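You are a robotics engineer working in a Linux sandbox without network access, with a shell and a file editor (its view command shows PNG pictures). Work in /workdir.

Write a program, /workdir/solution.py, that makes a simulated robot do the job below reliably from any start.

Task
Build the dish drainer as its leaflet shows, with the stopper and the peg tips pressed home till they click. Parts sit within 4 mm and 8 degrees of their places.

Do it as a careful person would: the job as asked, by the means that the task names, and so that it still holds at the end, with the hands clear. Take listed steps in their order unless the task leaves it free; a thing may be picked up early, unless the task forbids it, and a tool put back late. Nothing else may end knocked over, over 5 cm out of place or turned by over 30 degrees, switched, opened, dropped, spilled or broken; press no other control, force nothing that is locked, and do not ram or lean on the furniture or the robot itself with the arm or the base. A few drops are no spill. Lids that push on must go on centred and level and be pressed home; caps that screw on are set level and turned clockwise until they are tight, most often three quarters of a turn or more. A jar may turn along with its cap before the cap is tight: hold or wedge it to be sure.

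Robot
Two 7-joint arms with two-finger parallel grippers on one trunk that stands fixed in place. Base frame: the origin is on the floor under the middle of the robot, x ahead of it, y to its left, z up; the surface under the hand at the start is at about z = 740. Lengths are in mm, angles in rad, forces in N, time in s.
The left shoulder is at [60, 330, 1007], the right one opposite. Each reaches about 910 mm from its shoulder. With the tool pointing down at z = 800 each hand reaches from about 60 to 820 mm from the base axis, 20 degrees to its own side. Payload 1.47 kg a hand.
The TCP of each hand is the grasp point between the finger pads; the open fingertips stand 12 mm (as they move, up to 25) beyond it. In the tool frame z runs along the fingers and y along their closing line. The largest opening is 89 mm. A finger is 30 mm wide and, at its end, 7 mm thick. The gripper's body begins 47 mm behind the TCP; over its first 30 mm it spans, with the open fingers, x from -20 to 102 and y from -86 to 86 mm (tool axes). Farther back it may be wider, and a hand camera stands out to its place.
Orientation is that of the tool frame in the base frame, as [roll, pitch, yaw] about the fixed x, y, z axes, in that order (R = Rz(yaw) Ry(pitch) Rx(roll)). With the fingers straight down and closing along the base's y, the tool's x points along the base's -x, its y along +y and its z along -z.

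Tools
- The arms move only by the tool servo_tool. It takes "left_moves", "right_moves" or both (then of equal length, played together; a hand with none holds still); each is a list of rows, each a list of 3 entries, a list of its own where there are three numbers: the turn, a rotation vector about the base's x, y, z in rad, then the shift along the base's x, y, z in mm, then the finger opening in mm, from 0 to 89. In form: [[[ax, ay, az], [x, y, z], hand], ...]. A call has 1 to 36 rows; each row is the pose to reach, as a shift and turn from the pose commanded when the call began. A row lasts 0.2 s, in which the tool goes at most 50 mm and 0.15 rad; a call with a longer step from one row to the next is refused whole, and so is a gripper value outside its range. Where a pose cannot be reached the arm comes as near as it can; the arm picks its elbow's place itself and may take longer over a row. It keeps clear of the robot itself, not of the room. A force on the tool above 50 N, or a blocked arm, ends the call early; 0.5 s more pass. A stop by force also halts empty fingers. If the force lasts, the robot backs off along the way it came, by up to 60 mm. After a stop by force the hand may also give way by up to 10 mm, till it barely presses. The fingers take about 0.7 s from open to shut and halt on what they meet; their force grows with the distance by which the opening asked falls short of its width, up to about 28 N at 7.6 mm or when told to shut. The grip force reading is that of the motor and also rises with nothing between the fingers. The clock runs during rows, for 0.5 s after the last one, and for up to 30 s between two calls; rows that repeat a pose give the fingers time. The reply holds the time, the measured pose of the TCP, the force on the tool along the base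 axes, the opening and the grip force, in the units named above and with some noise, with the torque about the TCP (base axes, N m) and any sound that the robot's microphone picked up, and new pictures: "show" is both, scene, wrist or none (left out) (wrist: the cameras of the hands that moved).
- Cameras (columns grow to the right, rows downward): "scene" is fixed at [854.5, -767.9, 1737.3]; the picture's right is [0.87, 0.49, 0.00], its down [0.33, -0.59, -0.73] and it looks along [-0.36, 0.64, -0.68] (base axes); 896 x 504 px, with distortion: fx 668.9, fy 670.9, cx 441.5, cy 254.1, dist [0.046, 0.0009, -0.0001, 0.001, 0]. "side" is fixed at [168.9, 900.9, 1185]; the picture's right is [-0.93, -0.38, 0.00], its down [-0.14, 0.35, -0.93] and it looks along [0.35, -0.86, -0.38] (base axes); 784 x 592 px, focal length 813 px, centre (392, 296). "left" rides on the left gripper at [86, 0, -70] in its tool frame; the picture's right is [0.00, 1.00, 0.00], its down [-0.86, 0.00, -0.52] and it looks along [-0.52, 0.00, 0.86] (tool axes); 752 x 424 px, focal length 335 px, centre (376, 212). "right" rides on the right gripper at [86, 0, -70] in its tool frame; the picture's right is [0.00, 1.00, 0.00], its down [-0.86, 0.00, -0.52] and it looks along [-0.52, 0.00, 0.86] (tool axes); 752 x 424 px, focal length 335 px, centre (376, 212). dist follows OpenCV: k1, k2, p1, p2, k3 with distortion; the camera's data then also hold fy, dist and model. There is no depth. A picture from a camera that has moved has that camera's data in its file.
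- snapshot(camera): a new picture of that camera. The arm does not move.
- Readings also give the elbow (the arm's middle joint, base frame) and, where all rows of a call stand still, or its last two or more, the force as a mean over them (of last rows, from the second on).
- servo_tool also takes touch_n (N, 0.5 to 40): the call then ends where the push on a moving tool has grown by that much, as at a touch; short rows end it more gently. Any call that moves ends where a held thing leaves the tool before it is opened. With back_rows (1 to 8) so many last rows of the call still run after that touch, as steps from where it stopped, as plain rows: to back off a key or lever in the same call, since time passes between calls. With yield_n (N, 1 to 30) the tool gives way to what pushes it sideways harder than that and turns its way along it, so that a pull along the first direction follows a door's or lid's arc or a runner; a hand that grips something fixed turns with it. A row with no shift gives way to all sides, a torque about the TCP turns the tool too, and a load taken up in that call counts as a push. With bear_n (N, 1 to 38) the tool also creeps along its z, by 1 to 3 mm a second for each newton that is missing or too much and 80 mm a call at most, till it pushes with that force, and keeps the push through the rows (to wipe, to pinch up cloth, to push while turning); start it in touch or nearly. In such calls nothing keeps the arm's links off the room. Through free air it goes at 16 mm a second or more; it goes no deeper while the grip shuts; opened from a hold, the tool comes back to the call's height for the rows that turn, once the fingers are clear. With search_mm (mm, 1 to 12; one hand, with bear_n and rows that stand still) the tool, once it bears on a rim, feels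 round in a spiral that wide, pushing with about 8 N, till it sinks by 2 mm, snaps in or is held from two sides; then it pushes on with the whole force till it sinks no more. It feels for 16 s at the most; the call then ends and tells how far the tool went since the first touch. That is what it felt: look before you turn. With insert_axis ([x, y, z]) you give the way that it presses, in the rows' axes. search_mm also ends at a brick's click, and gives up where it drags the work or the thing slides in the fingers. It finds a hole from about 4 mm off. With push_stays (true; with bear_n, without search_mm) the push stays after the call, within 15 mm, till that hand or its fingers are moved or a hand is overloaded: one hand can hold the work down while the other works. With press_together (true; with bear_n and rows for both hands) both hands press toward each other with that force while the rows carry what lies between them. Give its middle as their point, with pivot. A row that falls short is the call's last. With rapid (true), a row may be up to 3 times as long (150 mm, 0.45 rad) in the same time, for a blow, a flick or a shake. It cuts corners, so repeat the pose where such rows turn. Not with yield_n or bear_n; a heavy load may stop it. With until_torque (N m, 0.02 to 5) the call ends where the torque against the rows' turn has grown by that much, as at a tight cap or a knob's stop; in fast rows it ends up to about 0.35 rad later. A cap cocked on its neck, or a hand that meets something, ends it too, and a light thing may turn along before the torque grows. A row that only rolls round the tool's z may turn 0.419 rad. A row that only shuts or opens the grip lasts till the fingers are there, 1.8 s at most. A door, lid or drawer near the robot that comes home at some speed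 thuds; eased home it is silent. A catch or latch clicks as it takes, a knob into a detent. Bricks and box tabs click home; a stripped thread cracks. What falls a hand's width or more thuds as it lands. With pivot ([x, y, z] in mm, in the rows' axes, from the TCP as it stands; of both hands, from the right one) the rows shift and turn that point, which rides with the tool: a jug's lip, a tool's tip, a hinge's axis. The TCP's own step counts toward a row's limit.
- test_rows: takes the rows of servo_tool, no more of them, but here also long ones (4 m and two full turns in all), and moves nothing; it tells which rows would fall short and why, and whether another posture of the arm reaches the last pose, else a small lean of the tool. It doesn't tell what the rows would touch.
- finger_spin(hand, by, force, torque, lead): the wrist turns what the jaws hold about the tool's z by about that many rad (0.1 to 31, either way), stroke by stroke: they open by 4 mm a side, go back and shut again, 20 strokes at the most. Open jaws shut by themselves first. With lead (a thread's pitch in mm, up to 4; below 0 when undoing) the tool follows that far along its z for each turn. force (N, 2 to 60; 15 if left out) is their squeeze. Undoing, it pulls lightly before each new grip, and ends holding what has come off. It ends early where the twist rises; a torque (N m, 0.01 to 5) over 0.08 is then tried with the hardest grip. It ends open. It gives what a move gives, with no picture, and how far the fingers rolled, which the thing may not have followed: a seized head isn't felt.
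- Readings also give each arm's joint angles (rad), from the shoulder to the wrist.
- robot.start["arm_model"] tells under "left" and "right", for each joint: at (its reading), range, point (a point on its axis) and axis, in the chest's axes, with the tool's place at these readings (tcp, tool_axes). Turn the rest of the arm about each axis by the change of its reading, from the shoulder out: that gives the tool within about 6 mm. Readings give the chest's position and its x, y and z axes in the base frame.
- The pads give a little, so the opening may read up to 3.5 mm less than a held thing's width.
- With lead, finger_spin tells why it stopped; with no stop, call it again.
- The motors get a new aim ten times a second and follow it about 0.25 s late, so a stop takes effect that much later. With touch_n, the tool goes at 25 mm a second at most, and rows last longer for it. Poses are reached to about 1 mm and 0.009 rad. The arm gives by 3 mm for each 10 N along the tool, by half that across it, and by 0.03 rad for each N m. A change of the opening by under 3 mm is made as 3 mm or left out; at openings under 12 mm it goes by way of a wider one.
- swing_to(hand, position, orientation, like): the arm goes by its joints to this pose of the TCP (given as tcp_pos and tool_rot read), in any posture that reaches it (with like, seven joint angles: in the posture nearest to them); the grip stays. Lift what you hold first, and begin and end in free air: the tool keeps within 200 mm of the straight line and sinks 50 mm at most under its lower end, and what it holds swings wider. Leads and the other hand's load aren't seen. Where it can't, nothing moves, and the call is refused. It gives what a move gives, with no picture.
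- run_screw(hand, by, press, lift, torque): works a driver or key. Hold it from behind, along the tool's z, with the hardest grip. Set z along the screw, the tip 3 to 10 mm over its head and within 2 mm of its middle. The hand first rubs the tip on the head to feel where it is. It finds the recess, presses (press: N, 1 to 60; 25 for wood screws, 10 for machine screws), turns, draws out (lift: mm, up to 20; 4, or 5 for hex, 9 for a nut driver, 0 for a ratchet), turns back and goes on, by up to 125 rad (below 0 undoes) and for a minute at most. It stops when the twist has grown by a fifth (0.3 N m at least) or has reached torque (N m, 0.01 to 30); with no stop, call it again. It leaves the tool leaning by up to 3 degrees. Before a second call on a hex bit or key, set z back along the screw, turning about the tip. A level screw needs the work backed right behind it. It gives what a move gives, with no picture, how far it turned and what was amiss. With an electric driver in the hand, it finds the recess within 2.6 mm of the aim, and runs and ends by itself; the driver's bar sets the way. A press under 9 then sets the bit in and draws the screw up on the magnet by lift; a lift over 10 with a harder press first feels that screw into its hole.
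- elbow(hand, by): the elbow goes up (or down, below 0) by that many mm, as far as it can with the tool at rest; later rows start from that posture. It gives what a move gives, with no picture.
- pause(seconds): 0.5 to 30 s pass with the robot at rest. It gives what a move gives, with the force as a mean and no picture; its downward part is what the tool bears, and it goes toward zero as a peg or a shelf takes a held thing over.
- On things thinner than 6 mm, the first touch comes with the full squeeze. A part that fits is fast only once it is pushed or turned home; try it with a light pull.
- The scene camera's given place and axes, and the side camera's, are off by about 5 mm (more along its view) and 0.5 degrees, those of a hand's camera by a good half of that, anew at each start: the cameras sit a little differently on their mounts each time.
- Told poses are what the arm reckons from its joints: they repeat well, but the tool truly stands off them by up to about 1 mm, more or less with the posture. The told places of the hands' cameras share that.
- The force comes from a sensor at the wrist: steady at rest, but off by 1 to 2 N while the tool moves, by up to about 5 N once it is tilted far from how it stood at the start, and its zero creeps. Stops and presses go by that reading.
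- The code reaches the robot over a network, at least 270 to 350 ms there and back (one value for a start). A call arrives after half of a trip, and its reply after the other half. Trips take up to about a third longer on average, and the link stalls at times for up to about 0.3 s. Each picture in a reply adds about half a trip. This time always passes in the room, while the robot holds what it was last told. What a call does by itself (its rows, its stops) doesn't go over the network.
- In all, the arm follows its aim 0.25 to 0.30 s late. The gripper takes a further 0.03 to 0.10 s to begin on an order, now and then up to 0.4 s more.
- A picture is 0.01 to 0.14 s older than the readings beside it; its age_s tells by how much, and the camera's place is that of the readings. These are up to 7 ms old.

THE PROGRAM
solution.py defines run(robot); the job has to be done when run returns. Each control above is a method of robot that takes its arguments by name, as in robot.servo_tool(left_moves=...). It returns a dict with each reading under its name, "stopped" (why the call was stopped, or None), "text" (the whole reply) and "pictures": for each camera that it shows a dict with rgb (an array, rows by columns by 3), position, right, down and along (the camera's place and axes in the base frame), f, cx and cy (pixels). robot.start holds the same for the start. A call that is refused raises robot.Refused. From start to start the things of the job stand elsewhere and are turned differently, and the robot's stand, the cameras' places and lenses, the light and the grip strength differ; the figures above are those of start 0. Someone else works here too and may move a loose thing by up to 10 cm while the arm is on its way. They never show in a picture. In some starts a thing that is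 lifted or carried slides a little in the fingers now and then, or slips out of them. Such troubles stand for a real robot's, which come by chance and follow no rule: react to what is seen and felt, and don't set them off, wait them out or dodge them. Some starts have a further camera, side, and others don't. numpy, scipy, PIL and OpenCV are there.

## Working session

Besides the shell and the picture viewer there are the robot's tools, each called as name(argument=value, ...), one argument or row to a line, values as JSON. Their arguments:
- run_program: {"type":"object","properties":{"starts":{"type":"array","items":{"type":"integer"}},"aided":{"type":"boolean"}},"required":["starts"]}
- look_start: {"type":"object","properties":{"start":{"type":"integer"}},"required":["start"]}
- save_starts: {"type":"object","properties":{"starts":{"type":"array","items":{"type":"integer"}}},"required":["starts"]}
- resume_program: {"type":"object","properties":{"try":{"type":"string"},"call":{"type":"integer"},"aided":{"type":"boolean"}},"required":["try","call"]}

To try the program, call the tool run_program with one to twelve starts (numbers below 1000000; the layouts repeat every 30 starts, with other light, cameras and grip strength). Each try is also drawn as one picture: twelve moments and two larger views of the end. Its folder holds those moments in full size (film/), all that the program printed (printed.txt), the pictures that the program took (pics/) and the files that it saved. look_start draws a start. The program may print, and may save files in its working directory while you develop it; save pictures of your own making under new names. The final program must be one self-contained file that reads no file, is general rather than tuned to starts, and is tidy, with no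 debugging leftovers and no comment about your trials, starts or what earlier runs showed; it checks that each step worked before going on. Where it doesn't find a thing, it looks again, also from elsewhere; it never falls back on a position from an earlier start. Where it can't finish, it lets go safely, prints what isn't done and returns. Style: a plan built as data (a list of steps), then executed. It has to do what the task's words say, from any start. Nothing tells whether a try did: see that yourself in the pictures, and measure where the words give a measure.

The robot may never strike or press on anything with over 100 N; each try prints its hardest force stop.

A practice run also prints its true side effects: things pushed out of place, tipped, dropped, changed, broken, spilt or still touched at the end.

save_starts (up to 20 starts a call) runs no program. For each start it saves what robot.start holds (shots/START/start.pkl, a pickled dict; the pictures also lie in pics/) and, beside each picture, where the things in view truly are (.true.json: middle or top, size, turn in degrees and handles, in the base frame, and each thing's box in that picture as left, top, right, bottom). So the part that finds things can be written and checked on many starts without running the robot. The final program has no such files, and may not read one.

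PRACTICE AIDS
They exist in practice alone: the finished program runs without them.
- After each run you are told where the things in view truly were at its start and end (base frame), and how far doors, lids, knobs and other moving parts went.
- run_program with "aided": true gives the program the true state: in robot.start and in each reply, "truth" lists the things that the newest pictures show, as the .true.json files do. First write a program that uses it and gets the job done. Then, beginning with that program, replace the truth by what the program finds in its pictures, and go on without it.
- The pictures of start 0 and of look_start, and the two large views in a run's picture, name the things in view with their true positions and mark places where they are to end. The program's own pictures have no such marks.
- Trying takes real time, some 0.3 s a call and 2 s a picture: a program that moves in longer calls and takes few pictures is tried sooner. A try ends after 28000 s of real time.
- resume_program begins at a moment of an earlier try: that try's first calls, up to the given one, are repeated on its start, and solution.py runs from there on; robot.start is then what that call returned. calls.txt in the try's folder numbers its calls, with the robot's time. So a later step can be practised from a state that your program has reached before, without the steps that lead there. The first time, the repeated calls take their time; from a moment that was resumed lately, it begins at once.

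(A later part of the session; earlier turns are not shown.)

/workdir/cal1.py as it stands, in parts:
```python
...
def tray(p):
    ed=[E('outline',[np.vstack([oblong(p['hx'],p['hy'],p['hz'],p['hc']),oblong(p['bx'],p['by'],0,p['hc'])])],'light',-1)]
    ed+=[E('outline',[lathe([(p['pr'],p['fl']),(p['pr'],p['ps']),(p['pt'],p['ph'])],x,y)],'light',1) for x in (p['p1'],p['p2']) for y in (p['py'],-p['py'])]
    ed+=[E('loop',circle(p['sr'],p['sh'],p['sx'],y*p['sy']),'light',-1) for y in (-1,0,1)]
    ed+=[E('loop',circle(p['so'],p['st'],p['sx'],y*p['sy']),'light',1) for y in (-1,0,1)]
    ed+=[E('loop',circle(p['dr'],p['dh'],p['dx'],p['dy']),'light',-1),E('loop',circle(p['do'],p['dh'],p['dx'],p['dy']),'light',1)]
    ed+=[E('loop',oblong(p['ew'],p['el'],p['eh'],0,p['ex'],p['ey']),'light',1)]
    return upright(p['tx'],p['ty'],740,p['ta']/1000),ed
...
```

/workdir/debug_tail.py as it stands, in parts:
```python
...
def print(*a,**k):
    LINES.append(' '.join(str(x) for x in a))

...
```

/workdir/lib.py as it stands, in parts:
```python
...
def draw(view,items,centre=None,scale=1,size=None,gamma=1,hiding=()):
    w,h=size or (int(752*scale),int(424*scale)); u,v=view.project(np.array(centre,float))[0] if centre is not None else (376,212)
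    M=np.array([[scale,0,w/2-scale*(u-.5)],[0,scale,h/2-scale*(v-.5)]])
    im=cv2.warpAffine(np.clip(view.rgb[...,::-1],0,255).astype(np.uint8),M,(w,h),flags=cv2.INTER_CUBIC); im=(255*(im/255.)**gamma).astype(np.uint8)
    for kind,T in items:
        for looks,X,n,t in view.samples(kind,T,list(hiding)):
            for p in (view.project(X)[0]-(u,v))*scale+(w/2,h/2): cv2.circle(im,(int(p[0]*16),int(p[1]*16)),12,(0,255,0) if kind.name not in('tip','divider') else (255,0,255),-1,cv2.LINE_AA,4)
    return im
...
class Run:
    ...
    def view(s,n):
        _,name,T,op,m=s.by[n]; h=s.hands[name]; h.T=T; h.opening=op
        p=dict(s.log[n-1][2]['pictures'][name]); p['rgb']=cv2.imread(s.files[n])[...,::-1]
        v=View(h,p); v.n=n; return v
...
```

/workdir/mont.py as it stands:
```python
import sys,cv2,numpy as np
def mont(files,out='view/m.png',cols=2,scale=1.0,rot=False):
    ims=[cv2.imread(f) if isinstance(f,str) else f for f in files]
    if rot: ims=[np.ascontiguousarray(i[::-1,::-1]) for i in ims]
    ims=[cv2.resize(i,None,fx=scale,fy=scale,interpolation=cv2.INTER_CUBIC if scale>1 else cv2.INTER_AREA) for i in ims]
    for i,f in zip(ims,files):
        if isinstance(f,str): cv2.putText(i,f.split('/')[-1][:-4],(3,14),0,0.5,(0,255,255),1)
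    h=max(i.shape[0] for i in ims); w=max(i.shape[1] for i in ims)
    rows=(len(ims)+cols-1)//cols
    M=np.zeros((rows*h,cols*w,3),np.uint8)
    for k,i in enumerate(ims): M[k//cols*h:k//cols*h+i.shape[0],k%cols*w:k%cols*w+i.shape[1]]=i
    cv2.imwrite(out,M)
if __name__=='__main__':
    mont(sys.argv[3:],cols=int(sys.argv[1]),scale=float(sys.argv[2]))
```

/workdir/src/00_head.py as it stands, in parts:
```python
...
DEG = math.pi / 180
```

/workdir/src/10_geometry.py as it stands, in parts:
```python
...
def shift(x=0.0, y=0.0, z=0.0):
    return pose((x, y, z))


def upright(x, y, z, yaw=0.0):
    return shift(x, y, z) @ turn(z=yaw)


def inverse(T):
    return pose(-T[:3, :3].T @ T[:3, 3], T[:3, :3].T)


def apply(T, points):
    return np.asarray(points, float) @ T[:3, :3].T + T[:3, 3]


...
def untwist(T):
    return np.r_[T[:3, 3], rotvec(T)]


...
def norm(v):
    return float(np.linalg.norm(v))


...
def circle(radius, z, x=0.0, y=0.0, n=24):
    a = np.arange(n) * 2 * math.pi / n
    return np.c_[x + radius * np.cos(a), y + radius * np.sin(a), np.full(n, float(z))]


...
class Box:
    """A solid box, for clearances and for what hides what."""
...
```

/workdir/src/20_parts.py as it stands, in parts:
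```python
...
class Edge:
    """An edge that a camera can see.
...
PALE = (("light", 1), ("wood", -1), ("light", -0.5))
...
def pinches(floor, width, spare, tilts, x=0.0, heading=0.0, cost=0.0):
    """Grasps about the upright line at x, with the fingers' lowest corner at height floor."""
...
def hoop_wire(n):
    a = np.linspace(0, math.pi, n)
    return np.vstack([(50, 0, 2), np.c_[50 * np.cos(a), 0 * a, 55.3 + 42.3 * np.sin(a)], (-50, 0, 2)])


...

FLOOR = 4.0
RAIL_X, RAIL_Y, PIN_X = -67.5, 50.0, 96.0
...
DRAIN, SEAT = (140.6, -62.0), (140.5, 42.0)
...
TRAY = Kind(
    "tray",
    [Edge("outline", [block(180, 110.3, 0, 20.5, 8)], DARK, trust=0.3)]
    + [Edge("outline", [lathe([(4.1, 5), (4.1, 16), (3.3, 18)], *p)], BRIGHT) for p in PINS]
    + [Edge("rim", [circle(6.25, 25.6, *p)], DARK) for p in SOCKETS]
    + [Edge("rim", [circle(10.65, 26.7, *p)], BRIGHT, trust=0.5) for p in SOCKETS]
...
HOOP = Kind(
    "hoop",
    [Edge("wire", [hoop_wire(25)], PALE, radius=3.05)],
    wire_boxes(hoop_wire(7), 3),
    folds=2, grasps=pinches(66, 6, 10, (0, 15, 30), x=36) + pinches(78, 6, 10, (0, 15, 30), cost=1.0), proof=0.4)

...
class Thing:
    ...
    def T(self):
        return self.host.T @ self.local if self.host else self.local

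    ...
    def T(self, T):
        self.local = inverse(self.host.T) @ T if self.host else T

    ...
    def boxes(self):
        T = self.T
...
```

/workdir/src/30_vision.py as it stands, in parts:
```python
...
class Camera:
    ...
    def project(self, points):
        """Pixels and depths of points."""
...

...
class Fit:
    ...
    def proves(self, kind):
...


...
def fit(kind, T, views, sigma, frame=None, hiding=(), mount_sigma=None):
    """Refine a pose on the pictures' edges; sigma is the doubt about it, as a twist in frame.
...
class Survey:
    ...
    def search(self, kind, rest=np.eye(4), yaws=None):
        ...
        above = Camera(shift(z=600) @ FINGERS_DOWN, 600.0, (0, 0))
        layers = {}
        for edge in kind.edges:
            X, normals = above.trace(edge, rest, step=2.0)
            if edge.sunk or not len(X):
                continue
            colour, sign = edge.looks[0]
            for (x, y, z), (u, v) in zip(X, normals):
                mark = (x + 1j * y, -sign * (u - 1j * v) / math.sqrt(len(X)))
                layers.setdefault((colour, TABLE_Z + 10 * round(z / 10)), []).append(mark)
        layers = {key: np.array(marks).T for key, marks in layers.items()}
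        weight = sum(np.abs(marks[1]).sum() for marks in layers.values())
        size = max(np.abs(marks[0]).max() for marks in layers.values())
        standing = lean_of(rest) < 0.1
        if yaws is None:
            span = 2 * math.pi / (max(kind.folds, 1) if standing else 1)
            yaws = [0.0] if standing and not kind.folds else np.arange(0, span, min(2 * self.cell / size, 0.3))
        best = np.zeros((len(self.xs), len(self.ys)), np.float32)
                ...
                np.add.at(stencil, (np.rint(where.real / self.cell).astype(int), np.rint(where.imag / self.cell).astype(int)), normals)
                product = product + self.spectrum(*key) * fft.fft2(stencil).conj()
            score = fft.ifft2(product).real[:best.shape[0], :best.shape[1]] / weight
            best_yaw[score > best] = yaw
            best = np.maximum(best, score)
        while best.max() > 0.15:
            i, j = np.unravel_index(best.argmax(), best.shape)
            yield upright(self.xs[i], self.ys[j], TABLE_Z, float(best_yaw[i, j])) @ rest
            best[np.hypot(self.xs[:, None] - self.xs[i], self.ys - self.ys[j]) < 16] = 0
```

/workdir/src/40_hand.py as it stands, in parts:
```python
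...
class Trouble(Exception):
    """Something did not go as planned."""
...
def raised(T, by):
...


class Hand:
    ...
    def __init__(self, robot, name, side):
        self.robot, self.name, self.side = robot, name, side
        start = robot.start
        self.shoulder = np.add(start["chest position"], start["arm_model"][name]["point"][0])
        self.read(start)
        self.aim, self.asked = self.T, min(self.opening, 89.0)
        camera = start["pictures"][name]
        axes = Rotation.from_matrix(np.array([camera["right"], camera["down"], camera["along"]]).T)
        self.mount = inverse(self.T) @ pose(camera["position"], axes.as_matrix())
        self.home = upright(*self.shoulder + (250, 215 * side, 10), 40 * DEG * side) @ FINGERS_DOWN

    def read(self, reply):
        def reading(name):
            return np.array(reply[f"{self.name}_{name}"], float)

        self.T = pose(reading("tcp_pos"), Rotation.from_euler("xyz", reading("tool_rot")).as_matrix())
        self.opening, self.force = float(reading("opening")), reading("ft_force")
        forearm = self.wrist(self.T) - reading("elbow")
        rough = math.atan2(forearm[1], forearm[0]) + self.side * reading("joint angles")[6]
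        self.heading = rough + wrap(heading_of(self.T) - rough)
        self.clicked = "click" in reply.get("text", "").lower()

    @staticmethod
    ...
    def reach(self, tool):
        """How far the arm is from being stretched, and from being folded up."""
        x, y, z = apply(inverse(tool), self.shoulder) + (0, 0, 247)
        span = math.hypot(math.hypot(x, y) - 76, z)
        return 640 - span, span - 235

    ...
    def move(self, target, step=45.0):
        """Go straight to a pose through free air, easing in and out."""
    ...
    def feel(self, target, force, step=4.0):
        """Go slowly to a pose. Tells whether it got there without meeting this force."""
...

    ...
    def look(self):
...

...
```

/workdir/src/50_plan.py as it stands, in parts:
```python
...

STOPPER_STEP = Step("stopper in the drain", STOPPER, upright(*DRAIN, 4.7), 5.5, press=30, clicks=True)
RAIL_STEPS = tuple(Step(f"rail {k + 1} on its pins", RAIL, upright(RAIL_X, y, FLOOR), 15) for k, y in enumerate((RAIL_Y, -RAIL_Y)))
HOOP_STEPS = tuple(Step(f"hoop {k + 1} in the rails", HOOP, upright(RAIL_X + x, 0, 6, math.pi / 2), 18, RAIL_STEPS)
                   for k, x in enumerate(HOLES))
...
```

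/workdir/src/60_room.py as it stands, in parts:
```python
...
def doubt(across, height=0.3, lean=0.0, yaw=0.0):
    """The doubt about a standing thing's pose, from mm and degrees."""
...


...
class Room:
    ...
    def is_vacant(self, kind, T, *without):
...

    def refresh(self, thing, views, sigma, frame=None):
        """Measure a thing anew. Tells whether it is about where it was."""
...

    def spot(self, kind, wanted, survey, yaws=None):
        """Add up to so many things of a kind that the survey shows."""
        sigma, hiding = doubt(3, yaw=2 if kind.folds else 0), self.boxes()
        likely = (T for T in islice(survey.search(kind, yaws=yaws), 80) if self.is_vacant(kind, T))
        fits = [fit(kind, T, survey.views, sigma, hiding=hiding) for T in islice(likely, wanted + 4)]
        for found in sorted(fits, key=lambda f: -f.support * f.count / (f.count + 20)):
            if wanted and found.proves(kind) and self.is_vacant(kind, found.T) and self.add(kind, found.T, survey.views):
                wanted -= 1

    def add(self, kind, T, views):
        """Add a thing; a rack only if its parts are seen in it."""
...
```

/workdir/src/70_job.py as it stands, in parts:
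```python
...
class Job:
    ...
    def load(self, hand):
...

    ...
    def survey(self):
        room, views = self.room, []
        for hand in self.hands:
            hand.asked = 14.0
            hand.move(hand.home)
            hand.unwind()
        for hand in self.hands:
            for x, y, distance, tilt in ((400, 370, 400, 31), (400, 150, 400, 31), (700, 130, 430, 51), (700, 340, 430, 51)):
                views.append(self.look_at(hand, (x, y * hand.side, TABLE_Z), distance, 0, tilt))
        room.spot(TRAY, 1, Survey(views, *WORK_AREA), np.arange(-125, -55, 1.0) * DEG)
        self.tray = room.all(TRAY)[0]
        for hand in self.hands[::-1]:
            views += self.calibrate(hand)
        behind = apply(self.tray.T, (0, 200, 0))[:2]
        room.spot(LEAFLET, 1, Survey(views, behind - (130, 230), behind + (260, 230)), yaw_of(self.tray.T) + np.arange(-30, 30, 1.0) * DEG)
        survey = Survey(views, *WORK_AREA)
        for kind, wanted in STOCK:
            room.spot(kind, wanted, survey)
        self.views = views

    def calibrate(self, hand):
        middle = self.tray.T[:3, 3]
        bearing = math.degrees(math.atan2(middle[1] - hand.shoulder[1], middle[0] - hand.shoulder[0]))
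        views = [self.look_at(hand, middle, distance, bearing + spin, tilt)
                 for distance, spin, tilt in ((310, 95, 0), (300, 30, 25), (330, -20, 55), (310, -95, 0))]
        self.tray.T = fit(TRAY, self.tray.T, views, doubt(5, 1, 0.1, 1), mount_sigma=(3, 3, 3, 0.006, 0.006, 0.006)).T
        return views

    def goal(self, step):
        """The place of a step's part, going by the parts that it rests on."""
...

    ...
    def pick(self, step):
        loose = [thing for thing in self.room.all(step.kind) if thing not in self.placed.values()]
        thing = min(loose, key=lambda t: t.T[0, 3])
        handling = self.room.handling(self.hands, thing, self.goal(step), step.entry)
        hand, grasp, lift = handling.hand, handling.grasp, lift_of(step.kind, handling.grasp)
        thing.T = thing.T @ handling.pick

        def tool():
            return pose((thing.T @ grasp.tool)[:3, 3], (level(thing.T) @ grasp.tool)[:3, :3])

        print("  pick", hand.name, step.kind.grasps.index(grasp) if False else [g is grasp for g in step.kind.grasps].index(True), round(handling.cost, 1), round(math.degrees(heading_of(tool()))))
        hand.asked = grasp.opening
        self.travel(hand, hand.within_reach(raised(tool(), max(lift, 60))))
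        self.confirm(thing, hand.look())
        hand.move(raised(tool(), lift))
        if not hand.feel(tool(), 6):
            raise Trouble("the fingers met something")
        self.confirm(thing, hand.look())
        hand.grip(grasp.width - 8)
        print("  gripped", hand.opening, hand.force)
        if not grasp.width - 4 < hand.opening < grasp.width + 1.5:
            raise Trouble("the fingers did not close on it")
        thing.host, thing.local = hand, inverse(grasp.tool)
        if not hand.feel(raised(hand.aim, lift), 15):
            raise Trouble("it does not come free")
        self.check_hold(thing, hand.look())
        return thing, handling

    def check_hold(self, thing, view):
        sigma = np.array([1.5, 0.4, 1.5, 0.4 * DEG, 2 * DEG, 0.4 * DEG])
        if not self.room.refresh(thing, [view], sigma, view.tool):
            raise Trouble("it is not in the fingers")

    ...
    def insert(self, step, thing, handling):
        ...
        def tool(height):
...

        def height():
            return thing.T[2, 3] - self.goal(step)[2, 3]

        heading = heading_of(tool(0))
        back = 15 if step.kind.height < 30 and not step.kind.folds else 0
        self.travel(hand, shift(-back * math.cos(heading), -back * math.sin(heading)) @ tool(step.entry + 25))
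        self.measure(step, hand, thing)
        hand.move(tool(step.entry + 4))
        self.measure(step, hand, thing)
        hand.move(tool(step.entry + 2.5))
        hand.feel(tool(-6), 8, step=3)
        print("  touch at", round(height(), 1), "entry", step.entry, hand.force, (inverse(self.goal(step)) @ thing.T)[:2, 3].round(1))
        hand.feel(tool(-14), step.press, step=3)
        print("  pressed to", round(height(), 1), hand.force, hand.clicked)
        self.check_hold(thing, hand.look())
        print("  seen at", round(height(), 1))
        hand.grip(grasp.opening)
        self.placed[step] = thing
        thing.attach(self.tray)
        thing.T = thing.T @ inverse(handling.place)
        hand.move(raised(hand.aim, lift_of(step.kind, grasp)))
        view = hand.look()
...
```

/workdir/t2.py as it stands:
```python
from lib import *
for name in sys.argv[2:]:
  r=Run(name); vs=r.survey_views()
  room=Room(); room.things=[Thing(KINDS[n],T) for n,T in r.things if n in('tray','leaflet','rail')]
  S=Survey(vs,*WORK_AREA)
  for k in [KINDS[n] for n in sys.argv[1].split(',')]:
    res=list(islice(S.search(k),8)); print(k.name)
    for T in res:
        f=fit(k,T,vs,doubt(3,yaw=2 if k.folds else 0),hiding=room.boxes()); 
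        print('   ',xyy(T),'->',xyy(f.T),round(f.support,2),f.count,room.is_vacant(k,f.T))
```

View /workdir/view/m.png

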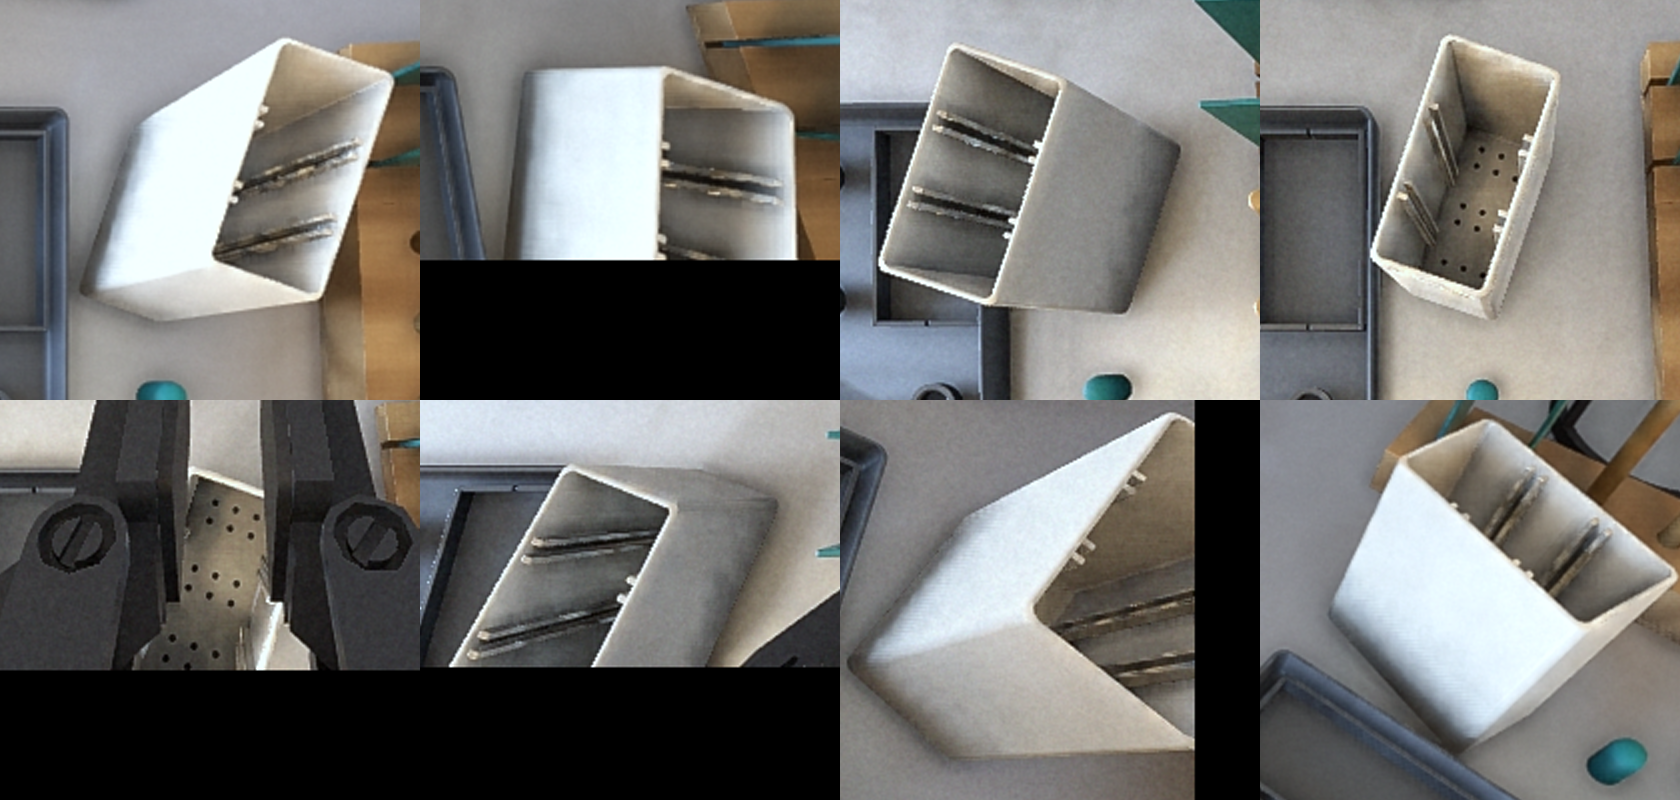

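```bash
cd /workdir; python3 - <<'E'
s=open('src/30_vision.py').read()
s=s.replace('''                mark = (x + 1j * y, -sign * (u - 1j * v) / math.sqrt(len(X)))
''','''                darker = sign * (u - 1j * v)
                mark = (x + 1j * y + 1.2 * darker, -darker / math.sqrt(len(X)))
''')
s=s.replace("self.ys - self.ys[j]) < 16] = 0","self.ys - self.ys[j]) < max(16, min(size / 2, 25))] = 0")
open('src/30_vision.py','w').write(s)

s=open('src/60_room.py').read()
s=s.replace('''        fits = [fit(kind, T, survey.views, sigma, hiding=hiding) for T in islice(likely, wanted + 4)]
        for found in sorted(fits, key=lambda f: -f.support * f.count / (f.count + 20)):
            if wanted and found.proves(kind) and self.is_vacant(kind, found.T) and self.add(kind, found.T, survey.views):
                wanted -= 1
''','''        for _ in range(4):
            fits = [fit(kind, T, survey.views, sigma, hiding=hiding) for T in islice(likely, wanted and wanted + 4)]
            for found in sorted(fits, key=lambda f: -f.support * f.count / (f.count + 20)):
                if wanted and found.proves(kind) and self.is_vacant(kind, found.T) and self.add(kind, found.T, survey.views):
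                    wanted -= 1
''')
open('src/60_room.py','w').write(s)

s=open('src/20_parts.py').read()
s=s.replace("FLOOR = 4.0","FLOOR = 4.8")
open('src/20_parts.py','w').write(s)

s=open('src/50_plan.py').read()
s=s.replace("upright(*DRAIN, 4.7), 5.5","upright(*DRAIN, 5.5), 4.7").replace("upright(RAIL_X + x, 0, 6, math.pi / 2), 18","upright(RAIL_X + x, 0, FLOOR, math.pi / 2), 20").replace("FLOOR), 15)","FLOOR), 14)")
open('src/50_plan.py','w').write(s)

s=open('src/40_hand.py').read()
s=s.replace('''        self.clicked = "click" in reply.get("text", "").lower()
''','''        self.heard += " " + str(reply.get("heard", ""))
''').replace('''        self.read(start)
''','''        self.heard = ""
        self.read(start)
''')
open('src/40_hand.py','w').write(s)

s=open('src/70_job.py').read()
s=s.replace('''        sigma = np.array([1.5, 0.4, 1.5, 0.4 * DEG, 2 * DEG, 0.4 * DEG])
        if not''','''        sigma = np.array([0.8, 0.5, 0.8, 0.1 * DEG, 0.7 * DEG, 0.1 * DEG])
        thing.local = self.held
        fit(thing.kind, thing.T, [view], np.array([4, 0.5, 5, 0.2 * DEG, 6 * DEG, 0.2 * DEG]), view.tool, self.room.boxes(thing))
        if not''')
s=s.replace("        thing.host, thing.local = hand, inverse(grasp.tool)\n","        thing.host, thing.local = hand, inverse(grasp.tool)\n        self.held = thing.local\n")
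s=s.replace('''        hand.move(tool(step.entry + 2.5))
        hand.feel(tool(-6), 8, step=3)
''','''        for aside in [np.zeros(3), *circle(1.5, 0, n=6), *circle(3, 0, n=8)]:
            hand.move(shift(*aside) @ tool(step.entry + 2.5))
            free = hand.feel(shift(*aside) @ tool(step.entry - 5), 3, step=1)
            print("  probe", aside.round(1), free, round(height() - step.entry, 1), hand.force, (inverse(self.goal(step)) @ thing.T)[:2, 3].round(1))
            if height() < step.entry - 2:
                break
            hand.move(raised(hand.aim, 3))
        else:
            raise Trouble("it does not find its way in")
        hand.heard = ""
        hand.feel(tool(-6), 8, step=3)
''')
s=s.replace("hand.force, hand.clicked)","hand.force, hand.heard)")
s=s.replace('''        self.check_hold(thing, hand.look())
        print("  seen at"''','''        self.room.refresh(thing, [hand.look()], np.array([1, 0.5, 3, 0.1 * DEG, 2 * DEG, 0.1 * DEG]), hand.T)
        print("  seen at"''')
s=s.replace('''        self.tray.T = fit(TRAY, self.tray.T, views, doubt(5''','''        self.tray.T = fit(TRAY, self.tray.T, views + [view for view in earlier if view.hand is hand], doubt(5''')
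s=s.replace("def calibrate(self, hand):","def calibrate(self, hand, earlier):").replace("self.calibrate(hand)","self.calibrate(hand, views)")
open('src/70_job.py','w').write(s)
E
python3 t2.py holder 008_start0; ./build.sh
```

```text
holder
    [ 500.  -122.5  740.   160.8    0. ] -> [ 501.4 -123.7  739.9  161.5    0. ] 0.72 2375 True
    [327.5 460.  740.  179.8   0. ] -> [ 330.2  458.3  740.  -180.     0. ] 0.2 624 True
    [365.  460.  740.  179.8   0. ] -> [366.2 458.3 740.  179.9   0. ] 0.18 739 True
    [435.  502.5 740.  179.8   0. ] -> [ 436.4  497.9  740.  -179.9    0. ] 0.22 672 True
    [367.5 502.5 740.    0.    0. ] -> [370.7 497.7 740.    0.1   0. ] 0.23 610 True
    [397.5 502.5 740.    0.    0. ] -> [399.  497.6 740.    0.1   0. ] 0.24 615 True
    [ 407.5 -455.   740.     0.     0. ] -> [ 407.1 -455.1  740.    -0.4    0. ] 0.18 636 True
    [297.5 460.  740.  179.8   0. ] -> [ 300.7  458.2  740.  -179.8    0. ] 0.21 513 True
1235 solution.py
```

run_program(
  starts=[0],
)

```text
start 0: the program ran to its end; ended at 521 s after 270 calls; force stops 0; side effects: none; picture: runs/010_start0/film.png
truly, at the start (base frame, mm): bamboo rail middle [284.0, 254.0, 750.0], turned -93.0 degrees; bamboo rail middle [276.0, -55.0, 750.0], turned -104.0 degrees; plate hoop middle [405.0, 379.0, 794.0], turned 4.0 degrees; plate hoop middle [441.0, 381.0, 794.0], turned 4.0 degrees; plate hoop middle [477.0, 384.0, 794.0], turned 4.0 degrees; plate hoop middle [513.0, 387.0, 794.0], turned 4.0 degrees; plate hoop middle [549.0, 389.0, 794.0], turned 4.0 degrees; plate hoop middle [585.0, 392.0, 794.0], turned 4.0 degrees; glass peg middle [485.0, -259.0, 801.0], turned 93.0 degrees; glass peg middle [440.0, -261.0, 801.0], turned 93.0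 degrees; glass peg middle [395.0, -264.0, 801.0], turned 93.0 degrees; cream cutlery holder middle [502.0, -124.0, 790.0], turned -109.0 degrees; divider middle [529.0, -257.0, 800.0], turned -87.0 degrees; divider middle [574.0, -255.0, 800.0], turned -87.0 degrees; peg tip middle [358.0, -327.0, 750.0], turned -158.0 degrees; peg tip middle [360.0, -154.0, 750.0], turned -176.0 degrees
truly, at the end (base frame, mm): bamboo rail middle [401.0, 183.0, 755.0], turned -90.0 degrees; bamboo rail middle [501.0, 183.0, 755.0], turned -90.0 degrees; plate hoop middle [451.0, 255.0, 795.0], turned -91.0 degrees; plate hoop middle [451.0, 227.0, 795.0], turned -90.0 degrees; plate hoop middle [452.0, 198.0, 795.0], turned -90.0 degrees; plate hoop middle [451.0, 169.0, 795.0], turned -90.0 degrees; plate hoop middle [451.0, 138.0, 795.0], turned -90.0 degrees; plate hoop middle [587.0, 390.0, 794.0], turned 3.0 degrees; glass peg middle [485.0, -259.0, 801.0], turned 93.0 degrees; glass peg middle [440.0, -261.0, 801.0], turned 93.0 degrees; glass peg middle [395.0, -264.0, 801.0], turned 93.0 degrees; cream cutlery holder middle [502.0, -124.0, 790.0], turned -109.0 degrees; divider middle [529.0, -257.0, 800.0], turned -87.0 degrees; divider middle [574.0, -255.0, 800.0], turned -87.0 degrees; peg tip middle [358.0, -327.0, 750.0], turned -158.0 degrees; peg tip middle [360.0, -154.0, 750.0], turned -176.0 degrees
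hoop 6 in the rails
Traceback (most recent call last):
  File "solution.py", line 1230, in run
    try: _run(Logged(robot))
         ~~~~^^^^^^^^^^^^^^^
  File "solution.
cpu 37.1 calls 270
```

```bash
cd /workdir; cat $(ls -d runs/*_start0 | tail -1)/out.txt | grep -v "fit tray\|fit rail\|stop: stopped in row\|hoop rack" | cut -c1-130 | awk '/^hoop 3/{s=1} /^cutlery/{s=0} !s || !/ fit /'
```

```text
  found tray [451.8 114.7 740.6 -90.    0. ]
  found leaflet [652.6  95.4 740.  -94.9   0. ]
  found rail [275.4 -54.9 739.9  76.4   0. ]
  found rail [283.6 254.3 740.3  87.1   0. ]
  found holder [ 501.6 -123.8  739.9  161.4    0. ]
  found peg block [ 485.2 -259.8  740.6    2.8    0. ]
  found stopper [ 270.8 -330.4  740.     0.     0. ]
  found tip [ 398.7 -126.1  740.3    0.     0. ]
  found tip [ 359.4 -154.1  740.2    0.     0. ]
  found tip [ 358.5 -326.8  740.    -0.     0. ]
  mount [ 1.28 -2.18  0.41  1.14  1.78 -2.62]
  mount [ 0.49  1.02 -0.84 -2.39  4.15  0.74]
stopper in the drain
  pick left 1 1.1 -75
    #55 fit stopper   [ 270.8 -329.   740.   -75.     0. ] d=[-1.4  0.3 -0. ] [ 0. -0. -0.] sup 0.96 n 44
    #58 fit stopper   [ 271.  -328.8  740.   -75.     0. ] d=[-0.2  0.3  0. ] [ 0.  0. -0.] sup 0.88 n 70
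  gripped 13.5 [-0.2 -0.3  0.5]
    #61 fit stopper   [ 270.8 -328.9  773.7  -74.8    0.5] d=[-0.2 -0.2 -0.3] [-0.   0.5 -0. ] sup 0.82 n 26
    #61 fit stopper   [ 270.9 -329.1  773.9  -74.8    0.3] d=[ 0.  -0.1 -0.1] [-0.  0. -0.] sup 0.85 n 25
    #65 fit stopper   [380.1 -16.2 777.  -45.4   0.5] d=[ 0.9 -0.1  0.9] [-0.  -0.5 -0. ] sup 0.80 n 26
    #65 fit stopper   [379.7 -15.8 776.3 -45.4   0.2] d=[ 0.4 -0.1  0.2] [-0.  -0.2 -0. ] sup 0.82 n 25
    #67 fit stopper   [391.2 -26.5 756.1 -45.    0.7] d=[ 1.3 -0.1  1.2] [-0.  -0.7  0. ] sup 0.83 n 27
    #67 fit stopper   [390.6 -26.  755.1 -45.    0.3] d=[ 0.5 -0.1  0.2] [-0.  -0.2 -0. ] sup 0.80 n 27
  probe [0. 0. 0.] False -3.8 [-0.1  0.4  0.8] [-0.1  0.1]
  touch at 0.9 entry 4.7 [-0.3  0.3  1. ] [0.  0.2]
      #71 heard: snap
  pressed to -2.4 [-1.8  1.9  2. ]   snap
    #72 fit stopper   [390.  -26.  746.6 -44.8   0.7] d=[-0.1  0.1  2.8] [ 0.  -0.5  0. ] sup 0.82 n 27
  seen at 0.5
    #75 fit stopper   [389.8 -25.7 746.7 -89.8   0.6] d=[-0.3 -0.2  0.2] [-0.1  0.  -0. ] sup 0.93 n 54
  rests [-0.4 -0.3  0.6] [ 0.2 -0.6  0.2]
rail 1 on its pins
  pick right 0 2.3 76
  gripped 20.1 [0.1 0.1 0. ]
  probe [0. 0. 0.] True -5.2 [ 0.3  0.3 -0.7] [0.2 0.2]
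  touch at -0.5 entry 14 [0.4 0.4 0.2] [-0.1  0.2]
  pressed to -0.5 [ 0.4  0.1 -0.3]   
  seen at -0.5
  rests [-0.2  0.4 -0.4] [-0.   0.   0.1]
rail 2 on its pins
  pick right 0 1.9 87
  gripped 20.1 [0.4 0.1 0. ]
  probe [0. 0. 0.] True -4.9 [ 0.3  0.2 -0.6] [ 0.  -0.1]
  touch at -0.3 entry 14 [ 0.4  0.3 -0.5] [ 0.1 -0.3]
  pressed to -0.3 [ 0.1 -0.7  0.9]   
  seen at -0.2
  rests [-0.4 -0.1 -0.1] [-0.2  0.  -0.2]
hoop 1 in the rails
  pick left 0 1.7 94
    #130 fit hoop      [403.2 378.9 744.3  94.2   2.2] d=[ 0.2 -0.1 -0. ] [ 2.2  0.2 -0.1] sup 0.82 n 162
    #133 fit hoop      [402.6 378.8 744.2  93.6   2.5] d=[-0.2  0.8 -0. ] [ 0.2 -0.4 -0.4] sup 0.81 n 214
  gripped 5.9 [-2.1  0.1  0.7]
    #136 fit hoop      [406.2 386.4 784.5  94.4   4.4] d=[ 7.2  0.1 -5. ] [ 0.1 -4.4  0.3] sup 0.59 n 129
    #136 fit hoop      [406.7 379.3 789.5  94.2   0.1] d=[0.1 0.1 0.1] [ 0.  -0.   0.2] sup 0.64 n 124
    #141 fit hoop      [448.5 255.4 793.2  -0.1   3.1] d=[-3.8  0.3  3.7] [0.2 3.  0.2] sup 0.65 n 148
    #141 fit hoop      [452.4 255.3 789.5  -0.2   0.1] d=[0.1 0.2 0. ] [ 0.  -0.   0.1] sup 0.63 n 124
    #143 fit hoop      [444.9 255.9 776.   -0.9   5.2] d=[-6.1  1.1  7.8] [ 0.3  4.8 -0.6] sup 0.63 n 109
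    #143 fit hoop      [451.1 254.9 768.2  -0.2   0.4] d=[0.1 0.2 0. ] [ 0.  -0.   0.1] sup 0.65 n 124
  probe [0. 0. 0.] True -5.2 [ 0.2 -1.   0.3] [ 0.2 -0.3]
  touch at 0.6 entry 20 [-0.3 -0.3  0.9] [-0.1 -0.3]
  pressed to 0.7 [ 0.3 -0.2 -0.2]   
    #148 fit hoop      [452.4 254.4 745.4  -0.    0.3] d=[ 0.4 -0.   0.4] [ 0.  -0.2 -0. ] sup 0.69 n 73
  seen at 1.0
    #151 fit hoop      [452.  255.  746.   -0.4   0.5] d=[ 0.  -0.1  0.2] [ 0.   0.3 -0.4] sup 0.84 n 174
  rests [0.4 0.  1.6] [-0.   0.2 -0.5]
hoop 2 in the rails
  pick left 3 3.7 94
    #154 fit hoop      [439.9 381.5 744.2  93.8   2.1] d=[ 0.  -0.1  0. ] [ 2.1 -0.  -0.1] sup 0.89 n 154
    #157 fit hoop      [439.  381.5 744.   93.4   2.6] d=[-0.   0.7  0. ] [ 0.4 -0.5 -0.3] sup 0.84 n 232
  gripped 5.6 [-0.4 -0.4  0.1]
    #160 fit hoop      [441.9 398.7 775.3  94.    8. ] d=[16.4  0.5 -2.8] [ 0.3 -7.9  0.4] sup 0.58 n 184
    #160 fit hoop      [443.2 382.5 778.   93.7   0.2] d=[ 0.2  0.2 -0. ] [ 0.  -0.1  0. ] sup 0.57 n 154
    #164 fit hoop      [466.1 226.7 786.2   0.4   6.2] d=[15.1  0.5 -2.4] [ 0.3 -6.6  0.3] sup 0.65 n 179
    #164 fit hoop      [451.4 226.4 788.8   0.2   0.3] d=[0.5 0.3 0.1] [ 0.  -0.2  0.1] sup 0.60 n 147
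    #166 fit hoop      [464.6 225.9 766.5   0.4   5.4] d=[13.8  0.6 -2.1] [ 0.3 -5.8  0.3] sup 0.65 n 177
    #166 fit hoop      [451.4 225.6 768.7   0.2   0.3] d=[0.5 0.3 0.1] [ 0.1 -0.2  0.1] sup 0.59 n 148
  probe [0. 0. 0.] True -4.9 [ 0.2 -0.7 -0.2] [0.1 0. ]
  touch at 0.6 entry 20 [-0.6 -0.1  0.8] [0.2 0.1]
  pressed to 0.5 [-0.2 -0.3  0. ]   
    #171 fit hoop      [454.3 226.1 744.4   0.1   0.9] d=[ 2.3  0.  -1.1] [ 0.1 -1.1  0. ] sup 0.81 n 150
  seen at -0.6
    #174 fit hoop      [454.1 227.7 744.8  -0.2   1.5] d=[-0.1  1.6  0.5] [ 1.   0.1 -0.3] sup 0.85 n 176
  rests [ 2.4  1.7 -0.2] [ 1.2 -1.  -0.3]
hoop 3 in the rails
  pick left 0 3.5 94
  gripped 5.9 [-1.6 -0.2  0.3]
  probe [0. 0. 0.] False -0.2 [-0.3 -0.2  0.1] [-0.2 -0.6]
  probe [1.5 0.  0. ] False 0.5 [-0.4 -0.3  0.4] [2.1 0.1]
  probe [0.8 1.3 0. ] False 0.3 [-0.2 -0.3  0.1] [0.8 2.1]
  probe [-0.7  1.3  0. ] False -0.1 [-0.7 -0.1  1.1] [-1.3  0.9]
  probe [-1.5  0.   0. ] True -4.8 [ 0.1 -0.4  0.3] [-1.4  0.4]
  touch at 0.8 entry 20 [-0.4 -0.2  1.1] [-0.   0.3]
  pressed to 0.8 [-0.1 -0.1  0.4]   
  seen at 1.1
  rests [ 0.1 -0.3  1.3] [-0.4 -0.1  0.2]
hoop 4 in the rails
  pick left 3 3.7 94
  gripped 5.6 [-0.3  0.1  0.1]
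  probe [0. 0. 0.] False 0.5 [-0.3  0.   0.3] [0.5 0.3]
  probe [1.5 0.  0. ] False 0.5 [-0.4 -0.3  0.7] [ 1.1 -0.4]
  probe [0.8 1.3 0. ] False 0.3 [-0.6  0.   0.7] [1.5 1.4]
  probe [-0.7  1.3  0. ] False 0.6 [-0.5  0.   0.2] [-0.7  1.5]
  probe [-1.5  0.   0. ] False 0.6 [-0.3  0.   0.2] [-1.8 -0.1]
  probe [-0.8 -1.3  0. ] True -4.3 [ 2.4 -0.4  0.7] [ 0.2 -1.4]
  touch at 0.4 entry 20 [ 0.5 -0.2  0.7] [-0.3 -0.4]
  pressed to 0.3 [ 1.  -0.6 -0.1]   
  seen at -0.7
  rests [ 1.   0.2 -0.5] [-0.2 -0.6  0.1]
hoop 5 in the rails
  pick left 0 3.1 93
  gripped 5.9 [-0.6 -0.1  0.1]
  probe [0. 0. 0.] True -5.3 [-0.6  0.1 -0.3] [0.3 0. ]
  touch at 0.2 entry 20 [-0.1  0.  -0.1] [ 0.6 -0.3]
  pressed to 0.3 [-0.6  0.4  0.5]   
  seen at 0.8
  rests [-0.2  0.4  0.6] [ 2.5  0.2 -0.3]
hoop 6 in the rails
Traceback (most recent call last):
  File "solution.py", line 1230, in run
    try: _run(Logged(robot))
         ~~~~^^^^^^^^^^^^^^^
  File "solution.py", line 1174, in run
    job.insert(step, *job.pick(step))
                      ~~~~~~~~^^^^^^
  File "solution.py", line 1087, in pick
    handling = self.room.handling(self.hands, thing, self.goal(step), step.entry)
  File "solution.py", line 978, in handling
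    raise Trouble(f"no grasp of the {kind.name} is in reach and clear")
<run_path>.Trouble: no grasp of the hoop is in reach and clear

cpu 37.1 calls 270
```

```bash
cd /workdir; python3 - <<'E'
from lib import *
r=Run('010_start0')
fs=[f for f in r.fits if f[1]=='hoop' and f[7] is not None and abs(f[6][0]-.8)<.01]
ims=[]
for f in fs[:15]:
    v=r.view(f[0]); T=f[2]
    feet=apply(T,[(50,0,0),(-50,0,0)]); foot=feet[np.argmin(np.linalg.norm(feet-v.T[:3,3],axis=1))]
    im=draw(v,[],centre=foot,scale=7,size=(260,300))
    c=v.project(foot)[0]
    for p in (v.project(circle(3,0,n=16)+foot)[0]-c)*7+(130,150): cv2.circle(im,(int(p[0]),int(p[1])),1,(0,0,255),-1)
    cv2.putText(im,str(f[0]),(3,14),0,.5,(0,255,0)); ims.append(im)
mont(ims,cols=6)
E
```

```text
(no output)
```

View /workdir/view/m.png

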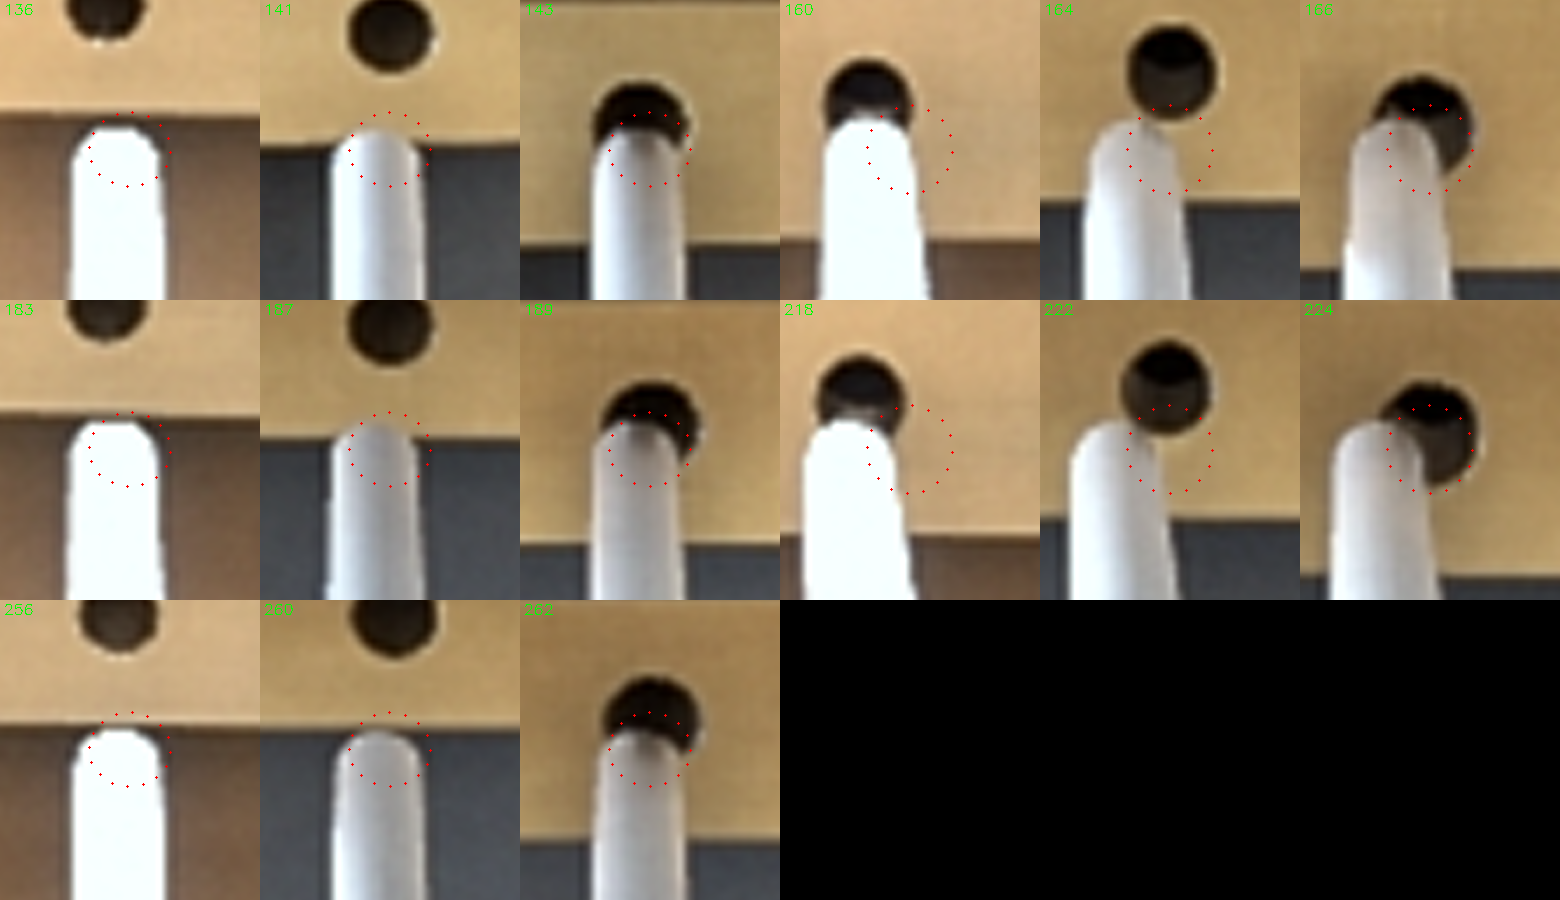

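```bash
cd /workdir; python3 - <<'E'
s=open('src/20_parts.py').read()
s=s.replace('''    [Edge("wire", [hoop_wire(25)], PALE, radius=3.05)],''','''    [Edge("wire", [hoop_wire(25)], PALE, radius=3.05)]
    + [Edge("line", [s * circle(1.9, 0, 50)[np.arange(-4, 5)]], PALE, facing=(s, 0, 0)) for s in (-1, 1)],''')
s=s.replace("grasps=pinches(66, 6, 10, (0, 15, 30), x=36) + pinches(78, 6, 10, (0, 15, 30), cost=1.0), proof=0.4)","grasps=pinches(69, 6, 8, (0, 15, 30), x=36), proof=0.4)")
s=s.replace("np.vstack([(50, 0, 2), np.c_[50 * np.cos(a), 0 * a, 55.3 + 42.3 * np.sin(a)], (-50, 0, 2)])","np.vstack([(50, 0, 3), np.c_[50 * np.cos(a), 0 * a, 55.3 + 42.3 * np.sin(a)], (-50, 0, 3)])")
open('src/20_parts.py','w').write(s)
s=open('src/40_hand.py').read()
s=s.replace("return 640 - span, span - 235","return 644 - span, span - 235")
open('src/40_hand.py','w').write(s)
E
cat > t3.py <<'E'
from lib import *
r=Run('010_start0')
fs=[f for f in r.fits if f[1]=='hoop' and f[7] is not None and abs(f[6][0]-.8)<.01]
for f in fs[:15]:
    v=r.view(f[0]); T=f[2]; hid=[Box(*b) for b in f[8]]
    out=[]
    for sig in (f[6],np.array([2,.5,.5,.1*DEG,.7*DEG,.1*DEG]),np.array([4, 0.5, 5, 0.2 * DEG, 6 * DEG, 0.2 * DEG])):
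        g=fit(HOOP,T,[v],sig,f[7],hid); d=untwist(inverse(T)@g.T); out.append('%s %s %.2f'%(d[:3].round(1),np.degrees(d[3:]).round(1),g.support))
    print(f[0],' | '.join(out))
E
python3 t3.py
cat > t4.py <<'E'
# offline planner check on all layouts, from the truth files (tray guessed from survey results if present)
from lib import *
import json
for i in range(30):
    th=json.load(open(f'shots/{i}/pics/000_scene.true.json'))['things']
    hs=[t for t in th if t['name']=='plate hoop']
    if not hs: continue
    far=max(hs,key=lambda t:math.hypot(t['centre'][0]-60,t['centre'][1]-330))
    print(i,len(hs),far['centre'],far['yaw'],round(math.hypot(far['centre'][0]-60,far['centre'][1]-330)),end=' ; ')
E
python3 t4.py
```

```text
136 [-0.4  0.1  0.3] [0.  0.2 0.1] 0.66 | [-0.4  0.1  0.1] [0.  0.1 0.2] 0.67 | [1.5 0.2 2.4] [ 0.2 -1.4  0.3] 0.69
141 [-0.5  0.2  0.3] [0.  0.2 0.1] 0.65 | [-0.6  0.2  0.1] [0.  0.1 0.1] 0.65 | [-13.9   0.2  14. ] [-0.   8.2  0.1] 0.58
143 [-0.4  0.2  0.2] [0.  0.2 0.1] 0.67 | [-0.4  0.2  0.1] [0.  0.1 0.1] 0.67 | [-9.   1.1 11.2] [ 0.2  5.9 -0.6] 0.62
160 [ 0.2  0.2 -0. ] [ 0.  -0.1  0. ] 0.58 | [ 0.6  0.2 -0. ] [ 0.  -0.1  0. ] 0.58 | [17.2  0.5 -3. ] [ 0.3 -8.3  0.4] 0.58
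164 [0.5 0.3 0.1] [ 0.  -0.2  0.1] 0.59 | [1.4 0.3 0. ] [ 0.1 -0.2  0.1] 0.60 | [15.1  0.5 -2.1] [ 0.3 -6.7  0.3] 0.65
166 [0.5 0.3 0.1] [ 0.1 -0.2  0.1] 0.60 | [1.6 0.3 0. ] [ 0.1 -0.2  0.1] 0.60 | [13.   0.6 -1.8] [ 0.3 -5.4  0.3] 0.64
183 [0.  0.1 0.1] [0.  0.  0.1] 0.62 | [0.  0.1 0.1] [0.  0.1 0.1] 0.62 | [1.  0.2 1.2] [ 0.1 -0.5  0.3] 0.64
187 [-0.1  0.2  0.1] [0.  0.1 0.1] 0.62 | [-0.1  0.2  0.1] [0.  0.1 0.1] 0.63 | [-16.    1.1  15.8] [ 0.2  9.7 -0.4] 0.46
189 [0.1 0.2 0.1] [ 0.  -0.   0.1] 0.64 | [0.1 0.2 0.1] [0.  0.1 0.1] 0.64 | [-3.4  0.5  4.3] [0.2 1.4 0. ] 0.62
218 [0.2 0.2 0. ] [ 0.  -0.1  0. ] 0.47 | [0.6 0.2 0. ] [ 0.  -0.1  0. ] 0.47 | [22.1  0.6 -3.5] [  0.3 -10.7   0.4] 0.44
222 [0.2 0.3 0. ] [ 0.  -0.1  0. ] 0.52 | [0.6 0.3 0. ] [ 0.  -0.1  0. ] 0.51 | [23.6  0.9 -3.6] [  0.5 -11.    0.4] 0.55
224 [0.3 0.3 0. ] [ 0.1 -0.1  0. ] 0.55 | [1.1 0.3 0. ] [ 0.1 -0.1  0. ] 0.57 | [23.8  0.8 -2.9] [  0.4 -11.5   0.3] 0.57
256 [-0.5  0.   0.3] [0.  0.2 0.2] 0.72 | [-0.4  0.1  0.1] [0.  0.1 0.1] 0.72 | [0.5 0.1 2.2] [0.1 0.2 0.3] 0.75
260 [-0.7  0.2  0.4] [0.  0.3 0.1] 0.68 | [-0.4  0.2  0.1] [0.  0.1 0.1] 0.68 | [-12.3   0.2  12.9] [0.  7.4 0.1] 0.61
262 [-0.5  0.2  0.2] [0.  0.2 0.1] 0.69 | [-0.5  0.2  0.1] [0.  0.1 0.1] 0.68 | [-0.1  0.9  1.2] [ 0.3  0.6 -0.5] 0.60
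0 6 [585.0, 392.0, 794.0] 4.0 529 ; 1 6 [624.0, 345.0, 794.0] -9.0 564 ; 2 6 [632.0, 239.0, 794.0] -8.0 579 ; 3 6 [597.0, 321.0, 794.0] -1.0 537 ; 4 6 [756.0, 354.0, 794.0] 7.0 696 ; 5 6 [775.0, 326.0, 794.0] -3.0 715 ; 6 6 [694.0, 401.0, 794.0] 0.0 638 ; 7 6 [527.0, 396.0, 794.0] -1.0 472 ; 8 6 [682.0, 331.0, 794.0] -1.0 622 ; 9 6 [617.0, 314.0, 794.0] 4.0 557 ; 10 6 [680.0, 344.0, 794.0] 7.0 620 ; 11 6 [634.0, 417.0, 794.0] -2.0 581 ; 12 6 [726.0, 369.0, 794.0] -3.0 667 ; 13 6 [571.0, 395.0, 794.0] 1.0 515 ; 14 6 [552.0, 291.0, 794.0] 5.0 494 ; 15 6 [623.0, 244.0, 794.0] 4.0 570 ; 16 6 [627.0, 407.0, 794.0] 6.0 572 ; 17 6 [609.0, 348.0, 794.0] -2.0 549 ; 18 6 [719.0, 290.0, 794.0] -9.0 660 ; 19 6 [598.0, 410.0, 794.0] 3.0 544 ; 20 6 [734.0, 349.0, 794.0] 6.0 674 ; 21 6 [628.0, 298.0, 794.0] 6.0 569 ; 22 6 [643.0, 375.0, 794.0] -2.0 585 ; 23 6 [714.0, 454.0, 794.0] 2.0 666 ; 24 6 [720.0, 422.0, 794.0] -18.0 666 ; 25 6 [767.0, 338.0, 794.0] -7.0 707 ; 26 6 [734.0, 408.0, 794.0] 7.0 678 ; 27 6 [621.0, 307.0, 794.0] 10.0 561 ; 28 6 [591.0, 325.0, 794.0] -12.0 531 ; 29 6 [692.0, 411.0, 794.0] -4.0 637 ; 
```

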